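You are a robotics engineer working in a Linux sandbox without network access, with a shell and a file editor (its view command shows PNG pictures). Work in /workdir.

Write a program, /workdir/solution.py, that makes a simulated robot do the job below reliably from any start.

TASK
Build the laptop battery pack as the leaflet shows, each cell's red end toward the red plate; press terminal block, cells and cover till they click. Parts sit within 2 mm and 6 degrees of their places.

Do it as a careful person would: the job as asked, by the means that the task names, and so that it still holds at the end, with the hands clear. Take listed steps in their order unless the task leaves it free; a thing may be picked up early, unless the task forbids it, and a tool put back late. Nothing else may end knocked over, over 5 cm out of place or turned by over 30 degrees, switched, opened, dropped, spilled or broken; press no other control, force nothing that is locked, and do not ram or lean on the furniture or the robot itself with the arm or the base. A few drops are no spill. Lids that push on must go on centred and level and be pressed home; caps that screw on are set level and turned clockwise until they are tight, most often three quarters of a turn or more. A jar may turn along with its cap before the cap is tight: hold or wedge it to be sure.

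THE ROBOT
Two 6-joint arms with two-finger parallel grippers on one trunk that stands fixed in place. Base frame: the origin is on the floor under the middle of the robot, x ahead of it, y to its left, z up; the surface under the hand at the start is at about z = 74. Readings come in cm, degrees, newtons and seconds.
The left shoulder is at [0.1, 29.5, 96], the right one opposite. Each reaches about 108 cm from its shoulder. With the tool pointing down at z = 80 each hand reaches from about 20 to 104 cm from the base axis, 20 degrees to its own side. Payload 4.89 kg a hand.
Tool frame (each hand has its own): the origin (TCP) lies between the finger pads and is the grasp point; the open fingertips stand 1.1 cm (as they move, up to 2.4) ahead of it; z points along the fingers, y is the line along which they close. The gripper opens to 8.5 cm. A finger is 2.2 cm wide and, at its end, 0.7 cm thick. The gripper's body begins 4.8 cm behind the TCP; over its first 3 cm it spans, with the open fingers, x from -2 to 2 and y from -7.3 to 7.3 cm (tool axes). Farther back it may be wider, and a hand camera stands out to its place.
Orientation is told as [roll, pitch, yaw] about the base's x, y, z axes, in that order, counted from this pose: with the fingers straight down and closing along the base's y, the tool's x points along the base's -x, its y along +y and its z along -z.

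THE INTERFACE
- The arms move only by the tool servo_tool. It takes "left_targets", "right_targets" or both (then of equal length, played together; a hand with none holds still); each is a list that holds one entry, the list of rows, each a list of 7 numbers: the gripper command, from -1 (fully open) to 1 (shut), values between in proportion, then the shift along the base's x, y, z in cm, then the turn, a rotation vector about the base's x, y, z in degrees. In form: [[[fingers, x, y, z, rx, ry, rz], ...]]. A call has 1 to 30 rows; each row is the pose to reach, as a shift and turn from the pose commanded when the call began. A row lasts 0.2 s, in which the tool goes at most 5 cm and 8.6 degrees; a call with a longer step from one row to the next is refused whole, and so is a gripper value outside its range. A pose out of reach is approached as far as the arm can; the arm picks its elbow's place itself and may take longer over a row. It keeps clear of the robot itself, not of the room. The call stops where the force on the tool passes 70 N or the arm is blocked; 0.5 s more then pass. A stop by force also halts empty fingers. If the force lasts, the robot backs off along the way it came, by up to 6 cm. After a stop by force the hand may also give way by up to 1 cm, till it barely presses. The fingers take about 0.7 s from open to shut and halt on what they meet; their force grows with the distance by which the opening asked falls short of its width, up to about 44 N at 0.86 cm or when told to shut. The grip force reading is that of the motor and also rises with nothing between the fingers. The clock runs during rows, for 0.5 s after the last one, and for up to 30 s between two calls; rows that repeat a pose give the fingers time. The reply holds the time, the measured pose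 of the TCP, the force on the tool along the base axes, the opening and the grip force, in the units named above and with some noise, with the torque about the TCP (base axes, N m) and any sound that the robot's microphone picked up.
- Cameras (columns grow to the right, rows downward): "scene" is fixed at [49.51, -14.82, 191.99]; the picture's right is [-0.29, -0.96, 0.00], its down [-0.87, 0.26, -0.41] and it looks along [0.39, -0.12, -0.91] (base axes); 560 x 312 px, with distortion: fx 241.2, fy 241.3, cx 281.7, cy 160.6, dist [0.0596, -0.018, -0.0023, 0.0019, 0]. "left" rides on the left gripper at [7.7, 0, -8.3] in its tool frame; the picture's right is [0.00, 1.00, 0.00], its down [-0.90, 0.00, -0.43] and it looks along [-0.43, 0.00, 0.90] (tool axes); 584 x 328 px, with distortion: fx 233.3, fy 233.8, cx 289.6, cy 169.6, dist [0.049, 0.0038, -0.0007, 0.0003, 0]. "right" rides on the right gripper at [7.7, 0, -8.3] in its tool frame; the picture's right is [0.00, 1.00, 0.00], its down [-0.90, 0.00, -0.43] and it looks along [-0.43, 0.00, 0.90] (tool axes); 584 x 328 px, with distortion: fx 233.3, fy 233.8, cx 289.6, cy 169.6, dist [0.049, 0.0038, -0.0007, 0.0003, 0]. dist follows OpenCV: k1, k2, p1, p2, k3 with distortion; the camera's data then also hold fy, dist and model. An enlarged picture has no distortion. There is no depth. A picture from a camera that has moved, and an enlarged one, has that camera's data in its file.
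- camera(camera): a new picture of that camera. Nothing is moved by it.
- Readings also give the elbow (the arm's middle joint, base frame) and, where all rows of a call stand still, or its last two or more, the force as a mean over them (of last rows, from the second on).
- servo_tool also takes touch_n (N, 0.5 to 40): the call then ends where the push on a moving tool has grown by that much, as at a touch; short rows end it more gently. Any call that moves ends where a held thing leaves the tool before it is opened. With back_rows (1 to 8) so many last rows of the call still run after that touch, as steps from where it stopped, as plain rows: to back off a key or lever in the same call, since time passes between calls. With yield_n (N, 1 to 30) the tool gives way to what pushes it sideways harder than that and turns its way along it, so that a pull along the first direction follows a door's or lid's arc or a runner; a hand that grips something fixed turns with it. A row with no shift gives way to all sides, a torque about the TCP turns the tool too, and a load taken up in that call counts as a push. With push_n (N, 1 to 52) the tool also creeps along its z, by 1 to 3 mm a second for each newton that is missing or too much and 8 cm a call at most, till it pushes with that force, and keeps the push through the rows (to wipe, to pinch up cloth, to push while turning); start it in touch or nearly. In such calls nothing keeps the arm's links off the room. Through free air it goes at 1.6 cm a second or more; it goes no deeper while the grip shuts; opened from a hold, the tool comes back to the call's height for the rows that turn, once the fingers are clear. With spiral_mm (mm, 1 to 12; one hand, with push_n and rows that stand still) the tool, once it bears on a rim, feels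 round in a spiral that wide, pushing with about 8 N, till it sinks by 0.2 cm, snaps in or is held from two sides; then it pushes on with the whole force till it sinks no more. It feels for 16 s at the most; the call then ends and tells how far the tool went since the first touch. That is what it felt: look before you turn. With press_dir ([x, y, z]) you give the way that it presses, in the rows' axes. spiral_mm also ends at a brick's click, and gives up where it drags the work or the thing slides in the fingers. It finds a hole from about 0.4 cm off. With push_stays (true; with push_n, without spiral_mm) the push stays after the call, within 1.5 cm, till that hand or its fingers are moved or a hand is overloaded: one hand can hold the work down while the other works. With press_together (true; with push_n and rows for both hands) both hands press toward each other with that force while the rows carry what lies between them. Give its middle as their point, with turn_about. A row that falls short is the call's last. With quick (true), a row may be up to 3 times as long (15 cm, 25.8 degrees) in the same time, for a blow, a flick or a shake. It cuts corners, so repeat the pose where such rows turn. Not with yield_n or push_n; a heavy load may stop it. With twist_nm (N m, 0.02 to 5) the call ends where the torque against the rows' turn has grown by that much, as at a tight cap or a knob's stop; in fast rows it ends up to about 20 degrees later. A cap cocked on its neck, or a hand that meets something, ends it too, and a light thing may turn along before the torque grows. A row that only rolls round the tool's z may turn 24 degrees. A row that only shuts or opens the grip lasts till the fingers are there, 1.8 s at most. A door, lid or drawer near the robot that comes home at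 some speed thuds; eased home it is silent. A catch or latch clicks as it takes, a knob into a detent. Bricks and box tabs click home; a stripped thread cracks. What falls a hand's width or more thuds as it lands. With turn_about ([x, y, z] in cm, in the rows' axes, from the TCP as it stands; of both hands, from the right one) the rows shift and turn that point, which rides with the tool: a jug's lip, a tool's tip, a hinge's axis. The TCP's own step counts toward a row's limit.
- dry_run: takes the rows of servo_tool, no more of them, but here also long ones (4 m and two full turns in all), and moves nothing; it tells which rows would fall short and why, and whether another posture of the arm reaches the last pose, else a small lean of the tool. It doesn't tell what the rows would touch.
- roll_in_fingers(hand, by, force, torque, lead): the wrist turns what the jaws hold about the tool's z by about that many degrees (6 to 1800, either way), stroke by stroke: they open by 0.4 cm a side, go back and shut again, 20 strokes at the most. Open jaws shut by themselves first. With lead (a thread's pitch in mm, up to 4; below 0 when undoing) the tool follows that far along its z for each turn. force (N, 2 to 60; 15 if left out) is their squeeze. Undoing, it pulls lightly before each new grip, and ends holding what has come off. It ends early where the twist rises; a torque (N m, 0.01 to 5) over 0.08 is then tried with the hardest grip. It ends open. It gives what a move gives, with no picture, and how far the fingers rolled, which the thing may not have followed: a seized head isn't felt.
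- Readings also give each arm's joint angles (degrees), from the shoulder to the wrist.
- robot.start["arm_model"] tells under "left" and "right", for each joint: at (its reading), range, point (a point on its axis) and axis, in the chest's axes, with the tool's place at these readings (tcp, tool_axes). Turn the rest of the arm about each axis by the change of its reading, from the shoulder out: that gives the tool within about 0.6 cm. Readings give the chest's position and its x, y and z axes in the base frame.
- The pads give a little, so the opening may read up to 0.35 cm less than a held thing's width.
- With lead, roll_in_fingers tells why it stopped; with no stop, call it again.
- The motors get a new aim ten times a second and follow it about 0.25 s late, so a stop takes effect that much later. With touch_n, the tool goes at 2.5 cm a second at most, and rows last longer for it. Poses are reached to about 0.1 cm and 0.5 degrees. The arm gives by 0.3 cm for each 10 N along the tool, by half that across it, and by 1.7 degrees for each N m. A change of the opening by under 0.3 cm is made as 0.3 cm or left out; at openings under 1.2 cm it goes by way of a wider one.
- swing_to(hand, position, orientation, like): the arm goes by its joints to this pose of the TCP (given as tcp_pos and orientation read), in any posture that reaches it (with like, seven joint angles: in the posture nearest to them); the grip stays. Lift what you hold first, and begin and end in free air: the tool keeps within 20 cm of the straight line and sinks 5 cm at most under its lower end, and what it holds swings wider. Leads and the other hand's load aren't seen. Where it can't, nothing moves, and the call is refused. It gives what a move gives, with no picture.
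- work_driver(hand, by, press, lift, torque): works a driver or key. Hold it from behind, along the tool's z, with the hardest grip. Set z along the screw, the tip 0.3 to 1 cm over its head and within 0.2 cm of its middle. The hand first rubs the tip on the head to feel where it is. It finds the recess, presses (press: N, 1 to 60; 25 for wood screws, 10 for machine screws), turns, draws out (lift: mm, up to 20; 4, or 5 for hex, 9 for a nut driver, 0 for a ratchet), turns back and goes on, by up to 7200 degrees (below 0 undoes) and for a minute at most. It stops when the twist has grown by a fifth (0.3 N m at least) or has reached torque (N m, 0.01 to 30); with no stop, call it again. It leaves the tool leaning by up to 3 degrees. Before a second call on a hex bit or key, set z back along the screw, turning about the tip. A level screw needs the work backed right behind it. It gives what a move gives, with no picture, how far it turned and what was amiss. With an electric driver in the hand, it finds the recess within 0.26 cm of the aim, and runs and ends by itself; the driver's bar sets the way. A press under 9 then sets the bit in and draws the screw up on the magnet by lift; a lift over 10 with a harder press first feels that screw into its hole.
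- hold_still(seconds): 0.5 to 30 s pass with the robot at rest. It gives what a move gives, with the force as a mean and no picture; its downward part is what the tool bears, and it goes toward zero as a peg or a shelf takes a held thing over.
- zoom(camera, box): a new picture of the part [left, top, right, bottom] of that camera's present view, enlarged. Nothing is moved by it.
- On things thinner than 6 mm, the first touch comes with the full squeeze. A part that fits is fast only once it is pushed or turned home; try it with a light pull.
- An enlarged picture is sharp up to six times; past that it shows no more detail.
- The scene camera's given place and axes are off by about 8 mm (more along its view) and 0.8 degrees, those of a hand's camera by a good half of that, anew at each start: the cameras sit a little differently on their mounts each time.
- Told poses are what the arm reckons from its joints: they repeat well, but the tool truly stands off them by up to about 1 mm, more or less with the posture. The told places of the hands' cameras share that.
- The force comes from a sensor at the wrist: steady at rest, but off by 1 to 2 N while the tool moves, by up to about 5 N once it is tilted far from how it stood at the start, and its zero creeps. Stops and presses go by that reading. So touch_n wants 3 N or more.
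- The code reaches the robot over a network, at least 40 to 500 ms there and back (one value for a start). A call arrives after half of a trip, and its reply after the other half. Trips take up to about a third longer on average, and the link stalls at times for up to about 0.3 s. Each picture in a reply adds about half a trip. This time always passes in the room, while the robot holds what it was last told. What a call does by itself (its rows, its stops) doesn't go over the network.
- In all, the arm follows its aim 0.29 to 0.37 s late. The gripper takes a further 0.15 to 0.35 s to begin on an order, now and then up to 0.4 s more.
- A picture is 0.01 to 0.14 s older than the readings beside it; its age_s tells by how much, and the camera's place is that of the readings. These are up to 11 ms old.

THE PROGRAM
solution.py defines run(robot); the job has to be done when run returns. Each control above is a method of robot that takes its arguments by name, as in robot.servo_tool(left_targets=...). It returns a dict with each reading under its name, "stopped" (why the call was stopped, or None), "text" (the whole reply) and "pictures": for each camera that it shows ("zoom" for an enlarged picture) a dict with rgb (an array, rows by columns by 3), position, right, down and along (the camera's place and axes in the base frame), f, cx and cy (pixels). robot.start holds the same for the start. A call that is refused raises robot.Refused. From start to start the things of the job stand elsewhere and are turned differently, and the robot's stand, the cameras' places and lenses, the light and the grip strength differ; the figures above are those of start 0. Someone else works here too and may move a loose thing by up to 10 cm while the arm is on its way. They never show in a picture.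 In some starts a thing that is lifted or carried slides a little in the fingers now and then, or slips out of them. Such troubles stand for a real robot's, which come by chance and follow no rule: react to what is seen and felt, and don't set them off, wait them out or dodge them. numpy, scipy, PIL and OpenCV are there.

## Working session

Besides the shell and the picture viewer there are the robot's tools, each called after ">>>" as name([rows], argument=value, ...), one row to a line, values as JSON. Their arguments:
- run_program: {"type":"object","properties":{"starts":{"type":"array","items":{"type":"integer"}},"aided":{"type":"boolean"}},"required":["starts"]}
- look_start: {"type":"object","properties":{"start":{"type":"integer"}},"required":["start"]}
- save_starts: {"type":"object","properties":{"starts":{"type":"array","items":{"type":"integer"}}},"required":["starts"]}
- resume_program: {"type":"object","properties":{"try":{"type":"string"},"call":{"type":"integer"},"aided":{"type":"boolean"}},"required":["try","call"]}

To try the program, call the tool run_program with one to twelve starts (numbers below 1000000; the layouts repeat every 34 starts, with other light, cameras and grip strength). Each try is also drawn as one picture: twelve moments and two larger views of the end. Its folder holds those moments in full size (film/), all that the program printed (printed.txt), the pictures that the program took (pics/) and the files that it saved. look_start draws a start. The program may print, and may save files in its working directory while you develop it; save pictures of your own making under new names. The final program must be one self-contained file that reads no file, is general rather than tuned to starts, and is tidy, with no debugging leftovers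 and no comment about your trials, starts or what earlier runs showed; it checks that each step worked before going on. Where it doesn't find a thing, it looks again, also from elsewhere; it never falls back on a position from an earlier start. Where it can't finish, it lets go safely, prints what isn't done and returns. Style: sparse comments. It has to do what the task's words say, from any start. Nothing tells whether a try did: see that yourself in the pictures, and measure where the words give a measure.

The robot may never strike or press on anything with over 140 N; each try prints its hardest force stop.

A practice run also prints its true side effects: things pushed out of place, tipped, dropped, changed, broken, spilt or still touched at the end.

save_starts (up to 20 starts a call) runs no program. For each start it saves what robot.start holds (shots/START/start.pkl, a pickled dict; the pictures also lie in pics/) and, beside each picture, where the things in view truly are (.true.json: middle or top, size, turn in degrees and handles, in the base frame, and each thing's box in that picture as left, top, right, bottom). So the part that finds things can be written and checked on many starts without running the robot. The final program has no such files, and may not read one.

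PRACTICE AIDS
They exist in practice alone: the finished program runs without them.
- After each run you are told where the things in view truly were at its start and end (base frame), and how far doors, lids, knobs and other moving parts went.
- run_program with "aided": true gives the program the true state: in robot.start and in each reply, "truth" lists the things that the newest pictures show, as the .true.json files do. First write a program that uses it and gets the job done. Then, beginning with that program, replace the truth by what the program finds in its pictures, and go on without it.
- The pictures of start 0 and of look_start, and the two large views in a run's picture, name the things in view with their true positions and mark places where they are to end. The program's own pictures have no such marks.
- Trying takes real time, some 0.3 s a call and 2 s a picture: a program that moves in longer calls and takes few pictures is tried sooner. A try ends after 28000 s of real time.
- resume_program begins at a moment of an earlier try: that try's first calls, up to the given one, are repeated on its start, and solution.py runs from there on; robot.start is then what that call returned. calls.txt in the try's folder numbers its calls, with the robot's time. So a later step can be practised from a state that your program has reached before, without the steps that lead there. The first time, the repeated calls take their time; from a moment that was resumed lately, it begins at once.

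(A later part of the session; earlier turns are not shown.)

>>> run_program(starts=[0,1,2,3,4,6,7,8,13,16], aided=true)

```text
start 0: the program crashed; ended at 42 s after 25 calls; force stops 0; side effects: bp shell is still touched; picture: runs/011_start0/film.png
truly, at the start (base frame, cm): blue minus plate middle [73.9, -8.3, 75.4], turned -87.0 degrees; yellow link plate middle [74.2, -14.7, 75.4], turned -87.0 degrees; yellow link plate middle [73.8, -5.1, 75.4], turned -87.0 degrees; red plus plate middle [74.1, -11.5, 75.4], turned -87.0 degrees; protection board middle [73.7, -1.9, 75.3], turned 3.0 degrees; white terminal block middle [76.5, 3.9, 74.7], turned -22.0 degrees; lithium cell middle [62.2, -39.7, 74.9], turned 87.0 degrees; lithium cell middle [70.8, -22.1, 74.9], turned 50.0 degrees; lithium cell middle [71.0, -36.4, 75.4], turned 6.0 degrees; lithium cell middle [92.5, -44.0, 74.9], turned -167.0 degrees; lithium cell middle [73.6, -58.1, 74.9], turned -32.0 degrees; lithium cell middle [76.7, -42.4, 75.3], turned -173.0 degrees; battery pack cover middle [92.0, -15.5, 74.6], turned -91.0 degrees; laptop drive middle [32.0, -60.0, 90.3], turned -83.0 degrees; wireless card middle [48.0, -73.0, 90.1], turned -83.0 degrees; cell cradle middle [71.2, -38.0, 74.5], turned -84.0 degrees
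truly, at the end (base frame, cm): blue minus plate middle [73.9, -8.3, 75.4], turned -87.0 degrees; yellow link plate middle [74.2, -14.7, 75.4], turned -87.0 degrees; yellow link plate middle [73.8, -5.1, 75.4], turned -87.0 degrees; red plus plate middle [74.1, -11.5, 75.4], turned -87.0 degrees; protection board middle [73.7, -1.9, 75.3], turned 3.0 degrees; white terminal block middle [76.5, 3.9, 74.7], turned -22.0 degrees; lithium cell middle [62.2, -39.7, 74.9], turned 87.0 degrees; lithium cell middle [70.8, -22.1, 74.9], turned 50.0 degrees; lithium cell middle [71.0, -36.4, 75.4], turned 6.0 degrees; lithium cell middle [92.5, -44.0, 74.9], turned -167.0 degrees; lithium cell middle [73.6, -58.1, 74.9], turned -32.0 degrees; lithium cell middle [76.7, -42.4, 75.3], turned -173.0 degrees; battery pack cover middle [92.0, -15.5, 74.6], turned -91.0 degrees; battery pack shell middle [82.5, -23.0, 75.2], turned -90.0 degrees; slotted parts stand middle [73.9, -8.3, 74.5], turned -87.0 degrees; cell cradle middle [71.2, -38.0, 74.5], turned -84.0 degrees
Traceback (most recent call last):
  File "solution.py", line 1176, in run
    builder.build()
    ~~~~~~~~~~~~~^^
  File "solution.py", line 1163, in build
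    self.shell = calibrate(hand, find_shell(hand))
                 ~~~~~~~~~^^^^^^^^^^^^^^^^^^^^^^^^
  File "solution.py", line 1227, in new
    r = old(*a, **k)
  File "solution.py", line 427, in calibrate
    hand.press(4.0)
    ~~~~~~~~~~^^^^^
  File "solution.py", line 1228, in new
    if after: after(r, *a, **k)
              ~~~~~^^^^^^^^^^^^
  File "solution.py", line 1243, in <lambda>
    _wrap(Hand, 'press', lambda r, s, force: print('      press %.0f z %.2f' % (force, s.pose.p[2] - B[0].shell.p[2]), s.read('wrist_force'), s.read('ft_torque')))
                                                                                                     ^^^^^^^^^^^^
AttributeError: 'NoneType' object has no attribute 'p'

start 1: the program crashed; ended at 39 s after 25 calls; force stops 0; side effects: bp shell is still touched; picture: runs/011_start1/film.png
truly, at the start (base frame, cm): blue minus plate middle [57.9, -9.7, 75.4], turned -94.0 degrees; yellow link plate middle [57.4, -16.1, 75.4], turned -94.0 degrees; yellow link plate middle [58.1, -6.5, 75.4], turned -94.0 degrees; red plus plate middle [57.6, -12.9, 75.4], turned -94.0 degrees; protection board middle [58.3, -3.3, 75.3], turned -4.0 degrees; white terminal block middle [72.5, -1.7, 74.7], turned 58.0 degrees; lithium cell middle [60.4, -34.5, 75.4], turned -78.0 degrees; lithium cell middle [62.4, -57.7, 74.9], turned 155.0 degrees; lithium cell middle [70.3, -53.3, 74.9], turned -73.0 degrees; lithium cell middle [52.7, -30.6, 74.9], turned 101.0 degrees; lithium cell middle [50.1, -45.4, 74.9], turned -34.0 degrees; lithium cell middle [82.0, -43.8, 74.9], turned -89.0 degrees; battery pack cover middle [83.2, -19.6, 74.6], turned -97.0 degrees; wireless card middle [38.0, -73.0,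 90.1], turned -83.0 degrees; wireless card middle [33.0, -73.0, 90.1], turned -90.0 degrees; slotted parts stand middle [57.9, -9.7, 74.5], turned -94.0 degrees
truly, at the end (base frame, cm): blue minus plate middle [57.9, -9.7, 75.4], turned -94.0 degrees; yellow link plate middle [57.4, -16.1, 75.4], turned -94.0 degrees; yellow link plate middle [58.1, -6.5, 75.4], turned -94.0 degrees; red plus plate middle [57.6, -12.9, 75.4], turned -94.0 degrees; protection board middle [58.3, -3.3, 75.3], turned -4.0 degrees; white terminal block middle [72.5, -1.7, 74.7], turned 58.0 degrees; lithium cell middle [60.4, -34.5, 75.4], turned -78.0 degrees; lithium cell middle [62.4, -57.7, 74.9], turned 155.0 degrees; lithium cell middle [70.3, -53.3, 74.9], turned -73.0 degrees; lithium cell middle [52.7, -30.6, 74.9], turned 101.0 degrees; lithium cell middle [82.0, -43.8, 74.9], turned -89.0 degrees; battery pack cover middle [83.2, -19.6, 74.6], turned -97.0 degrees; battery pack shell middle [72.5, -23.0, 75.2], turned -90.0 degrees; cell cradle middle [60.0, -36.0, 74.5], turned -90.0 degrees; slotted parts stand middle [57.9, -9.7, 74.5], turned -94.0 degrees; battery leaflet middle [101.6, -28.8, 87.3], turned -98.0 degrees
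Traceback (most recent call last):
  File "solution.py", line 1176, in run
    builder.build()
    ~~~~~~~~~~~~~^^
  File "solution.py", line 1163, in build
    self.shell = calibrate(hand, find_shell(hand))
                 ~~~~~~~~~^^^^^^^^^^^^^^^^^^^^^^^^
  File "solution.py", line 1227, in new
    r = old(*a, **k)
  File "solution.py", line 427, in calibrate
    hand.press(4.0)
    ~~~~~~~~~~^^^^^
  File "solution.py", line 1228, in new
    if after: after(r, *a, **k)
              ~~~~~^^^^^^^^^^^^
  File "solution.py", line 1243, in <lambda>
    _wrap(Hand, 'press', lambda r, s, force: print('      press %.0f z %.2f' % (force, s.pose.p[2] - B[0].shell.p[2]), s.read('wrist_force'), s.read('ft_torque')))
                                                                                                     ^^^^^^^^^^^^
AttributeError: 'NoneType' object has no attribute 'p'

start 2: the program crashed; ended at 40 s after 25 calls; force stops 0; side effects: bp shell is still touched; picture: runs/011_start2/film.png
truly, at the start (base frame, cm): blue minus plate middle [67.3, -13.4, 75.4], turned -74.0 degrees; yellow link plate middle [69.1, -19.5, 75.4], turned -74.0 degrees; yellow link plate middle [66.4, -10.3, 75.4], turned -74.0 degrees; red plus plate middle [68.2, -16.4, 75.4], turned -74.0 degrees; protection board middle [65.5, -7.2, 75.3], turned 16.0 degrees; white terminal block middle [62.3, 0.2, 74.7], turned -137.0 degrees; lithium cell middle [58.7, -23.0, 74.9], turned -97.0 degrees; lithium cell middle [81.4, -41.8, 74.9], turned -85.0 degrees; lithium cell middle [77.9, -44.3, 74.9], turned 61.0 degrees; lithium cell middle [68.7, -53.8, 74.9], turned 170.0 degrees; lithium cell middle [65.0, -46.0, 75.5], turned -25.0 degrees; lithium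 cell middle [59.0, -34.6, 74.9], turned -95.0 degrees; battery pack cover middle [91.4, -37.4, 74.6], turned 90.0 degrees; wireless card middle [43.0, -73.0, 90.1], turned -83.0 degrees; wireless card middle [38.0, -73.0, 90.1], turned -90.0 degrees; laptop drive middle [27.0, -60.0, 90.3], turned -83.0 degrees
truly, at the end (base frame, cm): blue minus plate middle [67.3, -13.4, 75.4], turned -74.0 degrees; yellow link plate middle [69.1, -19.5, 75.4], turned -74.0 degrees; yellow link plate middle [66.4, -10.3, 75.4], turned -74.0 degrees; red plus plate middle [68.2, -16.4, 75.4], turned -74.0 degrees; protection board middle [65.5, -7.2, 75.3], turned 16.0 degrees; white terminal block middle [62.3, 0.2, 74.7], turned -137.0 degrees; lithium cell middle [58.7, -23.0, 74.9], turned -97.0 degrees; lithium cell middle [81.4, -41.8, 74.9], turned -85.0 degrees; lithium cell middle [77.9, -44.3, 74.9], turned 61.0 degrees; lithium cell middle [68.7, -53.8, 74.9], turned 170.0 degrees; lithium cell middle [65.0, -46.0, 75.5], turned -25.0 degrees; lithium cell middle [59.0, -34.6, 74.9], turned -95.0 degrees; battery pack cover middle [91.4, -37.4, 74.6], turned 90.0 degrees; battery pack shell middle [77.5, -23.0, 75.2], turned -90.0 degrees; slotted parts stand middle [67.3, -13.4, 74.5], turned -74.0 degrees; cell cradle middle [66.9, -37.2, 74.5], turned -93.0 degrees
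Traceback (most recent call last):
  File "solution.py", line 1176, in run
    builder.build()
    ~~~~~~~~~~~~~^^
  File "solution.py", line 1163, in build
    self.shell = calibrate(hand, find_shell(hand))
                 ~~~~~~~~~^^^^^^^^^^^^^^^^^^^^^^^^
  File "solution.py", line 1227, in new
    r = old(*a, **k)
  File "solution.py", line 427, in calibrate
    hand.press(4.0)
    ~~~~~~~~~~^^^^^
  File "solution.py", line 1228, in new
    if after: after(r, *a, **k)
              ~~~~~^^^^^^^^^^^^
  File "solution.py", line 1243, in <lambda>
    _wrap(Hand, 'press', lambda r, s, force: print('      press %.0f z %.2f' % (force, s.pose.p[2] - B[0].shell.p[2]), s.read('wrist_force'), s.read('ft_torque')))
                                                                                                     ^^^^^^^^^^^^
AttributeError: 'NoneType' object has no attribute 'p'

start 3: the program crashed; ended at 46 s after 25 calls; force stops 0; side effects: bp shell is still touched; picture: runs/011_start3/film.png
truly, at the start (base frame, cm): blue minus plate middle [73.8, -13.9, 75.4], turned -99.0 degrees; yellow link plate middle [72.8, -20.3, 75.4], turned -99.0 degrees; yellow link plate middle [74.3, -10.8, 75.4], turned -99.0 degrees; red plus plate middle [73.3, -17.1, 75.4], turned -99.0 degrees; protection board middle [74.8, -7.6, 75.3], turned -9.0 degrees; white terminal block middle [63.0, -32.4, 74.7], turned -69.0 degrees; lithium cell middle [86.0, -55.4, 74.9], turned -129.0 degrees; lithium cell middle [87.5, -46.2, 74.9], turned 94.0 degrees; lithium cell middle [81.7, -47.4, 74.9], turned -81.0 degrees; lithium cell middle [62.6, -47.4, 74.9], turned 92.0 degrees; lithium cell middle [74.2, -35.7, 75.4], turned -164.0 degrees; lithium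 cell middle [65.5, -26.6, 74.9], turned -27.0 degrees; battery pack cover middle [94.5, -41.3, 74.6], turned 90.0 degrees; laptop drive middle [32.0, -65.0, 90.3], turned -83.0 degrees; wireless card middle [43.0, -78.0, 90.1], turned -90.0 degrees; wireless card middle [48.0, -78.0, 90.1], turned -83.0 degrees
truly, at the end (base frame, cm): blue minus plate middle [73.8, -13.9, 75.4], turned -99.0 degrees; yellow link plate middle [72.8, -20.3, 75.4], turned -99.0 degrees; yellow link plate middle [74.3, -10.8, 75.4], turned -99.0 degrees; red plus plate middle [73.3, -17.1, 75.4], turned -99.0 degrees; protection board middle [74.8, -7.6, 75.3], turned -9.0 degrees; white terminal block middle [63.0, -32.4, 74.7], turned -69.0 degrees; lithium cell middle [86.0, -55.4, 74.9], turned -129.0 degrees; lithium cell middle [87.5, -46.2, 74.9], turned 94.0 degrees; lithium cell middle [81.7, -47.4, 74.9], turned -81.0 degrees; lithium cell middle [74.2, -35.7, 75.4], turned -164.0 degrees; lithium cell middle [65.5, -26.6, 74.9], turned -27.0 degrees; battery pack cover middle [94.5, -41.3, 74.6], turned 90.0 degrees; battery pack shell middle [82.5, -28.0, 75.2], turned -90.0 degrees; slotted parts stand middle [73.8, -13.9, 74.5], turned -99.0 degrees; cell cradle middle [70.0, -41.0, 74.5], turned -90.0 degrees; battery leaflet middle [111.3, -33.9, 87.3], turned -91.0 degrees
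Traceback (most recent call last):
  File "solution.py", line 1176, in run
    builder.build()
    ~~~~~~~~~~~~~^^
  File "solution.py", line 1163, in build
    self.shell = calibrate(hand, find_shell(hand))
                 ~~~~~~~~~^^^^^^^^^^^^^^^^^^^^^^^^
  File "solution.py", line 1227, in new
    r = old(*a, **k)
  File "solution.py", line 427, in calibrate
    hand.press(4.0)
    ~~~~~~~~~~^^^^^
  File "solution.py", line 1228, in new
    if after: after(r, *a, **k)
              ~~~~~^^^^^^^^^^^^
  File "solution.py", line 1243, in <lambda>
    _wrap(Hand, 'press', lambda r, s, force: print('      press %.0f z %.2f' % (force, s.pose.p[2] - B[0].shell.p[2]), s.read('wrist_force'), s.read('ft_torque')))
                                                                                                     ^^^^^^^^^^^^
AttributeError: 'NoneType' object has no attribute 'p'

start 4: the program crashed; ended at 39 s after 25 calls; force stops 0; side effects: bp shell is still touched; picture: runs/011_start4/film.png
truly, at the start (base frame, cm): blue minus plate middle [74.6, -6.0, 75.4], turned -89.0 degrees; yellow link plate middle [74.7, -12.4, 75.4], turned -89.0 degrees; yellow link plate middle [74.5, -2.8, 75.4], turned -89.0 degrees; red plus plate middle [74.6, -9.2, 75.4], turned -89.0 degrees; protection board middle [74.5, 0.4, 75.3], turned 1.0 degrees; white terminal block middle [80.7, -44.6, 74.7], turned -148.0 degrees; lithium cell middle [69.7, -37.6, 75.4], turned -83.0 degrees; lithium cell middle [64.3, -29.0, 75.2], turned 46.0 degrees; lithium cell middle [66.0, -8.4, 74.9], turned 117.0 degrees; lithium cell middle [76.4, -53.8, 74.9], turned -28.0 degrees; lithium cell middle [67.0, -54.2, 74.9], turned -168.0 degrees; lithium cell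 middle [88.7, -47.1, 74.9], turned -77.0 degrees; battery pack cover middle [93.1, -12.5, 74.6], turned -98.0 degrees; slotted parts stand middle [74.6, -6.0, 74.5], turned -89.0 degrees; cell cradle middle [70.0, -36.0, 74.5], turned -90.0 degrees; wireless card middle [48.0, -73.0, 90.1], turned -83.0 degrees
truly, at the end (base frame, cm): blue minus plate middle [74.6, -6.0, 75.4], turned -89.0 degrees; yellow link plate middle [74.7, -12.4, 75.4], turned -89.0 degrees; yellow link plate middle [74.5, -2.8, 75.4], turned -89.0 degrees; red plus plate middle [74.6, -9.2, 75.4], turned -89.0 degrees; protection board middle [74.5, 0.4, 75.3], turned 1.0 degrees; lithium cell middle [69.7, -37.6, 75.4], turned -83.0 degrees; lithium cell middle [64.3, -29.0, 75.2], turned 46.0 degrees; lithium cell middle [66.0, -8.4, 74.9], turned 117.0 degrees; lithium cell middle [76.4, -53.8, 74.9], turned -28.0 degrees; lithium cell middle [67.0, -54.2, 74.9], turned -168.0 degrees; lithium cell middle [88.7, -47.1, 74.9], turned -77.0 degrees; battery pack cover middle [93.1, -12.5, 74.6], turned -98.0 degrees; battery pack shell middle [82.5, -23.0, 75.2], turned -90.0 degrees; slotted parts stand middle [74.6, -6.0, 74.5], turned -89.0 degrees; cell cradle middle [70.0, -36.0, 74.5], turned -90.0 degrees; battery leaflet middle [112.1, -34.1, 87.3], turned -97.0 degrees
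Traceback (most recent call last):
  File "solution.py", line 1176, in run
    builder.build()
    ~~~~~~~~~~~~~^^
  File "solution.py", line 1163, in build
    self.shell = calibrate(hand, find_shell(hand))
                 ~~~~~~~~~^^^^^^^^^^^^^^^^^^^^^^^^
  File "solution.py", line 1227, in new
    r = old(*a, **k)
  File "solution.py", line 427, in calibrate
    hand.press(4.0)
    ~~~~~~~~~~^^^^^
  File "solution.py", line 1228, in new
    if after: after(r, *a, **k)
              ~~~~~^^^^^^^^^^^^
  File "solution.py", line 1243, in <lambda>
    _wrap(Hand, 'press', lambda r, s, force: print('      press %.0f z %.2f' % (force, s.pose.p[2] - B[0].shell.p[2]), s.read('wrist_force'), s.read('ft_torque')))
                                                                                                     ^^^^^^^^^^^^
AttributeError: 'NoneType' object has no attribute 'p'

start 6: the program crashed; ended at 40 s after 25 calls; force stops 0; side effects: bp shell is still touched; picture: runs/011_start6/film.png
truly, at the start (base frame, cm): blue minus plate middle [63.1, -13.0, 75.4], turned -78.0 degrees; yellow link plate middle [64.5, -19.2, 75.4], turned -78.0 degrees; yellow link plate middle [62.5, -9.8, 75.4], turned -78.0 degrees; red plus plate middle [63.8, -16.1, 75.4], turned -78.0 degrees; protection board middle [61.8, -6.7, 75.3], turned 12.0 degrees; white terminal block middle [62.5, -54.8, 74.7], turned 14.0 degrees; lithium cell middle [80.7, -50.8, 74.9], turned -133.0 degrees; lithium cell middle [52.2, -22.8, 74.9], turned 63.0 degrees; lithium cell middle [62.5, -28.2, 75.2], turned -116.0 degrees; lithium cell middle [61.8, -37.3, 75.4], turned 98.0 degrees; lithium cell middle [72.5, -61.7, 74.9], turned -39.0 degrees; lithium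 cell middle [53.7, -56.1, 74.9], turned 21.0 degrees; battery pack cover middle [83.7, -20.3, 74.6], turned -81.0 degrees; cell cradle middle [60.8, -40.7, 74.5], turned -89.0 degrees; slotted parts stand middle [63.1, -13.0, 74.5], turned -78.0 degrees; battery pack shell middle [72.5, -28.0, 75.2], turned -90.0 degrees
truly, at the end (base frame, cm): blue minus plate middle [63.1, -13.0, 75.4], turned -78.0 degrees; yellow link plate middle [64.5, -19.2, 75.4], turned -78.0 degrees; yellow link plate middle [62.5, -9.8, 75.4], turned -78.0 degrees; red plus plate middle [63.8, -16.1, 75.4], turned -78.0 degrees; protection board middle [61.8, -6.7, 75.3], turned 12.0 degrees; lithium cell middle [80.7, -50.8, 74.9], turned -133.0 degrees; lithium cell middle [52.2, -22.8, 74.9], turned 63.0 degrees; lithium cell middle [62.5, -28.2, 75.2], turned -116.0 degrees; lithium cell middle [61.8, -37.3, 75.4], turned 98.0 degrees; lithium cell middle [72.5, -61.7, 74.9], turned -39.0 degrees; lithium cell middle [53.7, -56.1, 74.9], turned 21.0 degrees; battery pack cover middle [83.7, -20.3, 74.6], turned -81.0 degrees; battery pack shell middle [72.5, -28.0, 75.2], turned -90.0 degrees; slotted parts stand middle [63.1, -13.0, 74.5], turned -78.0 degrees; cell cradle middle [60.8, -40.7, 74.5], turned -89.0 degrees; battery leaflet middle [103.3, -35.3, 87.3], turned -85.0 degrees
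Traceback (most recent call last):
  File "solution.py", line 1176, in run
    builder.build()
    ~~~~~~~~~~~~~^^
  File "solution.py", line 1163, in build
    self.shell = calibrate(hand, find_shell(hand))
                 ~~~~~~~~~^^^^^^^^^^^^^^^^^^^^^^^^
  File "solution.py", line 1227, in new
    r = old(*a, **k)
  File "solution.py", line 427, in calibrate
    hand.press(4.0)
    ~~~~~~~~~~^^^^^
  File "solution.py", line 1228, in new
    if after: after(r, *a, **k)
              ~~~~~^^^^^^^^^^^^
  File "solution.py", line 1243, in <lambda>
    _wrap(Hand, 'press', lambda r, s, force: print('      press %.0f z %.2f' % (force, s.pose.p[2] - B[0].shell.p[2]), s.read('wrist_force'), s.read('ft_torque')))
                                                                                                     ^^^^^^^^^^^^
AttributeError: 'NoneType' object has no attribute 'p'

start 7: the program crashed; ended at 40 s after 25 calls; force stops 0; side effects: bp shell is still touched; picture: runs/011_start7/film.png
truly, at the start (base frame, cm): blue minus plate middle [69.9, -11.2, 75.4], turned -92.0 degrees; yellow link plate middle [69.6, -17.6, 75.4], turned -92.0 degrees; yellow link plate middle [70.0, -8.0, 75.4], turned -92.0 degrees; red plus plate middle [69.8, -14.4, 75.4], turned -92.0 degrees; protection board middle [70.1, -4.8, 75.3], turned -2.0 degrees; white terminal block middle [56.2, -34.5, 74.7], turned 117.0 degrees; lithium cell middle [63.1, -45.7, 75.4], turned 81.0 degrees; lithium cell middle [68.9, -38.8, 75.3], turned -4.0 degrees; lithium cell middle [59.6, -14.0, 74.9], turned 146.0 degrees; lithium cell middle [61.6, -22.3, 74.9], turned -175.0 degrees; lithium cell middle [84.4, -46.4, 74.9], turned 106.0 degrees; lithium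 cell middle [75.5, -47.3, 74.9], turned -145.0 degrees; battery pack cover middle [87.1, -18.5, 74.6], turned 92.0 degrees; wireless card middle [43.0, -73.0, 90.1], turned -83.0 degrees; laptop drive middle [27.0, -60.0, 90.3], turned -83.0 degrees; cell cradle middle [64.5, -36.6, 74.5], turned -95.0 degrees
truly, at the end (base frame, cm): blue minus plate middle [69.9, -11.2, 75.4], turned -92.0 degrees; yellow link plate middle [69.6, -17.6, 75.4], turned -92.0 degrees; yellow link plate middle [70.0, -8.0, 75.4], turned -92.0 degrees; red plus plate middle [69.8, -14.4, 75.4], turned -92.0 degrees; protection board middle [70.1, -4.8, 75.3], turned -2.0 degrees; white terminal block middle [56.2, -34.5, 74.7], turned 117.0 degrees; lithium cell middle [63.1, -45.7, 75.4], turned 81.0 degrees; lithium cell middle [68.9, -38.8, 75.3], turned -4.0 degrees; lithium cell middle [59.6, -14.0, 74.9], turned 146.0 degrees; lithium cell middle [61.6, -22.3, 74.9], turned -175.0 degrees; lithium cell middle [84.4, -46.4, 74.9], turned 106.0 degrees; lithium cell middle [75.5, -47.3, 74.9], turned -145.0 degrees; battery pack cover middle [87.1, -18.5, 74.6], turned 92.0 degrees; battery pack shell middle [77.5, -23.0, 75.2], turned -90.0 degrees; slotted parts stand middle [69.9, -11.2, 74.5], turned -92.0 degrees; cell cradle middle [64.5, -36.6, 74.5], turned -95.0 degrees
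Traceback (most recent call last):
  File "solution.py", line 1176, in run
    builder.build()
    ~~~~~~~~~~~~~^^
  File "solution.py", line 1163, in build
    self.shell = calibrate(hand, find_shell(hand))
                 ~~~~~~~~~^^^^^^^^^^^^^^^^^^^^^^^^
  File "solution.py", line 1227, in new
    r = old(*a, **k)
  File "solution.py", line 427, in calibrate
    hand.press(4.0)
    ~~~~~~~~~~^^^^^
  File "solution.py", line 1228, in new
    if after: after(r, *a, **k)
              ~~~~~^^^^^^^^^^^^
  File "solution.py", line 1243, in <lambda>
    _wrap(Hand, 'press', lambda r, s, force: print('      press %.0f z %.2f' % (force, s.pose.p[2] - B[0].shell.p[2]), s.read('wrist_force'), s.read('ft_torque')))
                                                                                                     ^^^^^^^^^^^^
AttributeError: 'NoneType' object has no attribute 'p'

start 8: the program ran to its end; ended at 39 s after 22 calls; force stops 0; side effects: none; picture: runs/011_start8/film.png
truly, at the start (base frame, cm): blue minus plate middle [58.1, -9.3, 75.4], turned -90.0 degrees; yellow link plate middle [58.2, -15.7, 75.4], turned -90.0 degrees; yellow link plate middle [58.1, -6.1, 75.4], turned -90.0 degrees; red plus plate middle [58.2, -12.5, 75.4], turned -90.0 degrees; protection board middle [58.1, -2.9, 75.3], turned 0.0 degrees; white terminal block middle [73.7, -28.0, 74.7], turned 44.0 degrees; lithium cell middle [55.2, -24.1, 75.4], turned -1.0 degrees; lithium cell middle [48.3, -34.7, 75.2], turned -17.0 degrees; lithium cell middle [56.7, -53.5, 74.9], turned -146.0 degrees; lithium cell middle [48.0, -17.1, 74.9], turned 125.0 degrees; lithium cell middle [71.9, -39.7, 74.9], turned -177.0 degrees; lithium cell middle [54.8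, -41.1, 75.4], turned -1.0 degrees; battery pack cover middle [81.6, -18.7, 74.6], turned -92.0 degrees; cell cradle middle [55.0, -32.5, 74.5], turned -91.0 degrees; battery pack shell middle [67.5, -23.0, 75.2], turned -90.0 degrees; slotted parts stand middle [58.1, -9.3, 74.5], turned -90.0 degrees
truly, at the end (base frame, cm): blue minus plate middle [58.1, -9.3, 75.4], turned -90.0 degrees; yellow link plate middle [58.2, -15.7, 75.4], turned -90.0 degrees; yellow link plate middle [58.1, -6.1, 75.4], turned -90.0 degrees; red plus plate middle [58.2, -12.5, 75.4], turned -90.0 degrees; protection board middle [58.1, -2.9, 75.3], turned 0.0 degrees; white terminal block middle [73.7, -28.0, 74.7], turned 44.0 degrees; lithium cell middle [55.2, -24.1, 75.4], turned -1.0 degrees; lithium cell middle [48.3, -34.7, 75.2], turned -17.0 degrees; lithium cell middle [56.7, -53.5, 74.9], turned -146.0 degrees; lithium cell middle [48.0, -17.1, 74.9], turned 125.0 degrees; lithium cell middle [71.9, -39.7, 74.9], turned -177.0 degrees; lithium cell middle [54.8, -41.1, 75.4], turned -1.0 degrees; battery pack cover middle [81.6, -18.7, 74.6], turned -92.0 degrees; cell cradle middle [55.0, -32.5, 74.5], turned -91.0 degrees; battery pack shell middle [67.5, -23.0, 75.2], turned -90.0 degrees; slotted parts stand middle [58.1, -9.3, 74.5], turned -90.0 degrees
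Stopped: the marks in the shell could not be read. Not fitted: plus plate, minus plate, link plate, link plate, protection board, terminal block, cell, cell, cell, cell, cell, cell, cover

start 13: the program ran to its end; ended at 34 s after 22 calls; force stops 0; side effects: none; picture: runs/011_start13/film.png
truly, at the start (base frame, cm): blue minus plate middle [72.0, -8.6, 75.4], turned -83.0 degrees; yellow link plate middle [72.8, -14.9, 75.4], turned -83.0 degrees; yellow link plate middle [71.6, -5.4, 75.4], turned -83.0 degrees; red plus plate middle [72.4, -11.7, 75.4], turned -83.0 degrees; protection board middle [71.2, -2.2, 75.3], turned 7.0 degrees; white terminal block middle [92.8, -37.8, 74.7], turned 106.0 degrees; lithium cell middle [62.7, -24.2, 74.9], turned -91.0 degrees; lithium cell middle [62.6, -36.1, 74.9], turned -98.0 degrees; lithium cell middle [67.2, -21.9, 74.9], turned 97.0 degrees; lithium cell middle [87.9, -44.8, 74.9], turned -115.0 degrees; lithium cell middle [69.9, -34.8, 75.4], turned -110.0 degrees; lithium cell middle [74.9, -56.4, 74.9], turned 155.0 degrees; battery pack cover middle [94.0, -20.1, 74.6], turned -76.0 degrees; laptop drive middle [32.0, -60.0, 90.3], turned -83.0 degrees; cell cradle middle [70.1, -36.3, 74.5], turned -93.0 degrees; slotted parts stand middle [72.0, -8.6, 74.5], turned -83.0 degrees
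truly, at the end (base frame, cm): blue minus plate middle [72.0, -8.6, 75.4], turned -83.0 degrees; yellow link plate middle [72.8, -14.9, 75.4], turned -83.0 degrees; yellow link plate middle [71.6, -5.4, 75.4], turned -83.0 degrees; red plus plate middle [72.4, -11.7, 75.4], turned -83.0 degrees; protection board middle [71.2, -2.2, 75.3], turned 7.0 degrees; white terminal block middle [92.8, -37.8, 74.7], turned 106.0 degrees; lithium cell middle [62.7, -24.2, 74.9], turned -91.0 degrees; lithium cell middle [62.6, -36.1, 74.9], turned -98.0 degrees; lithium cell middle [67.2, -21.9, 74.9], turned 97.0 degrees; lithium cell middle [87.9, -44.8, 74.9], turned -115.0 degrees; lithium cell middle [69.9, -34.8, 75.4], turned -110.0 degrees; lithium cell middle [74.9, -56.4, 74.9], turned 155.0 degrees; battery pack cover middle [94.0, -20.1, 74.6], turned -76.0 degrees; battery pack shell middle [82.5, -23.0, 75.2], turned -90.0 degrees; slotted parts stand middle [72.0, -8.6, 74.5], turned -83.0 degrees; cell cradle middle [70.1, -36.3, 74.5], turned -93.0 degrees
Stopped: the marks in the shell could not be read. Not fitted: plus plate, minus plate, link plate, link plate, protection board, terminal block, cell, cell, cell, cell, cell, cell, cover

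start 16: the program crashed; ended at 43 s after 25 calls; force stops 0; side effects: bp shell is still touched; picture: runs/011_start16/film.png
truly, at the start (base frame, cm): blue minus plate middle [72.3, -5.9, 75.4], turned -87.0 degrees; yellow link plate middle [72.7, -12.3, 75.4], turned -87.0 degrees; yellow link plate middle [72.1, -2.7, 75.4], turned -87.0 degrees; red plus plate middle [72.5, -9.1, 75.4], turned -87.0 degrees; protection board middle [72.0, 0.5, 75.3], turned 3.0 degrees; white terminal block middle [90.2, -27.2, 74.7], turned 177.0 degrees; lithium cell middle [68.6, -19.5, 74.9], turned 80.0 degrees; lithium cell middle [81.7, -45.0, 74.9], turned 89.0 degrees; lithium cell middle [94.3, -35.3, 74.9], turned 161.0 degrees; lithium cell middle [61.0, -33.5, 74.9], turned 80.0 degrees; lithium cell middle [73.3, -19.9, 74.9], turned -99.0 degrees; lithium cell middle [78.6, -55.1, 74.9], turned -25.0 degrees; battery pack cover middle [95.0, -11.3, 74.6], turned -74.0 degrees; cell cradle middle [70.0, -36.0, 74.5], turned -90.0 degrees; battery pack shell middle [82.5, -23.0, 75.2], turned -90.0 degrees; slotted parts stand middle [72.3, -5.9, 74.5], turned -87.0 degrees
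truly, at the end (base frame, cm): blue minus plate middle [72.3, -5.9, 75.4], turned -87.0 degrees; yellow link plate middle [72.7, -12.3, 75.4], turned -87.0 degrees; yellow link plate middle [72.1, -2.7, 75.4], turned -87.0 degrees; red plus plate middle [72.5, -9.1, 75.4], turned -87.0 degrees; protection board middle [72.0, 0.5, 75.3], turned 3.0 degrees; white terminal block middle [90.2, -27.2, 74.7], turned 177.0 degrees; lithium cell middle [68.6, -19.5, 74.9], turned 80.0 degrees; lithium cell middle [94.3, -35.3, 74.9], turned 161.0 degrees; lithium cell middle [61.0, -33.5, 74.9], turned 80.0 degrees; lithium cell middle [73.3, -19.9, 74.9], turned -99.0 degrees; lithium cell middle [78.6, -55.1, 74.9], turned -25.0 degrees; battery pack cover middle [95.0, -11.3, 74.6], turned -74.0 degrees; battery pack shell middle [82.5, -23.0, 75.2], turned -90.0 degrees; cell cradle middle [70.0, -36.0, 74.5], turned -90.0 degrees; slotted parts stand middle [72.3, -5.9, 74.5], turned -87.0 degrees; battery leaflet middle [114.5, -23.1, 87.3], turned -86.0 degrees
Traceback (most recent call last):
  File "solution.py", line 1176, in run
    builder.build()
    ~~~~~~~~~~~~~^^
  File "solution.py", line 1163, in build
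    self.shell = calibrate(hand, find_shell(hand))
                 ~~~~~~~~~^^^^^^^^^^^^^^^^^^^^^^^^
  File "solution.py", line 1227, in new
    r = old(*a, **k)
  File "solution.py", line 427, in calibrate
    hand.press(4.0)
    ~~~~~~~~~~^^^^^
  File "solution.py", line 1228, in new
    if after: after(r, *a, **k)
              ~~~~~^^^^^^^^^^^^
  File "solution.py", line 1243, in <lambda>
    _wrap(Hand, 'press', lambda r, s, force: print('      press %.0f z %.2f' % (force, s.pose.p[2] - B[0].shell.p[2]), s.read('wrist_force'), s.read('ft_torque')))
                                                                                                     ^^^^^^^^^^^^
AttributeError: 'NoneType' object has no attribute 'p'
```

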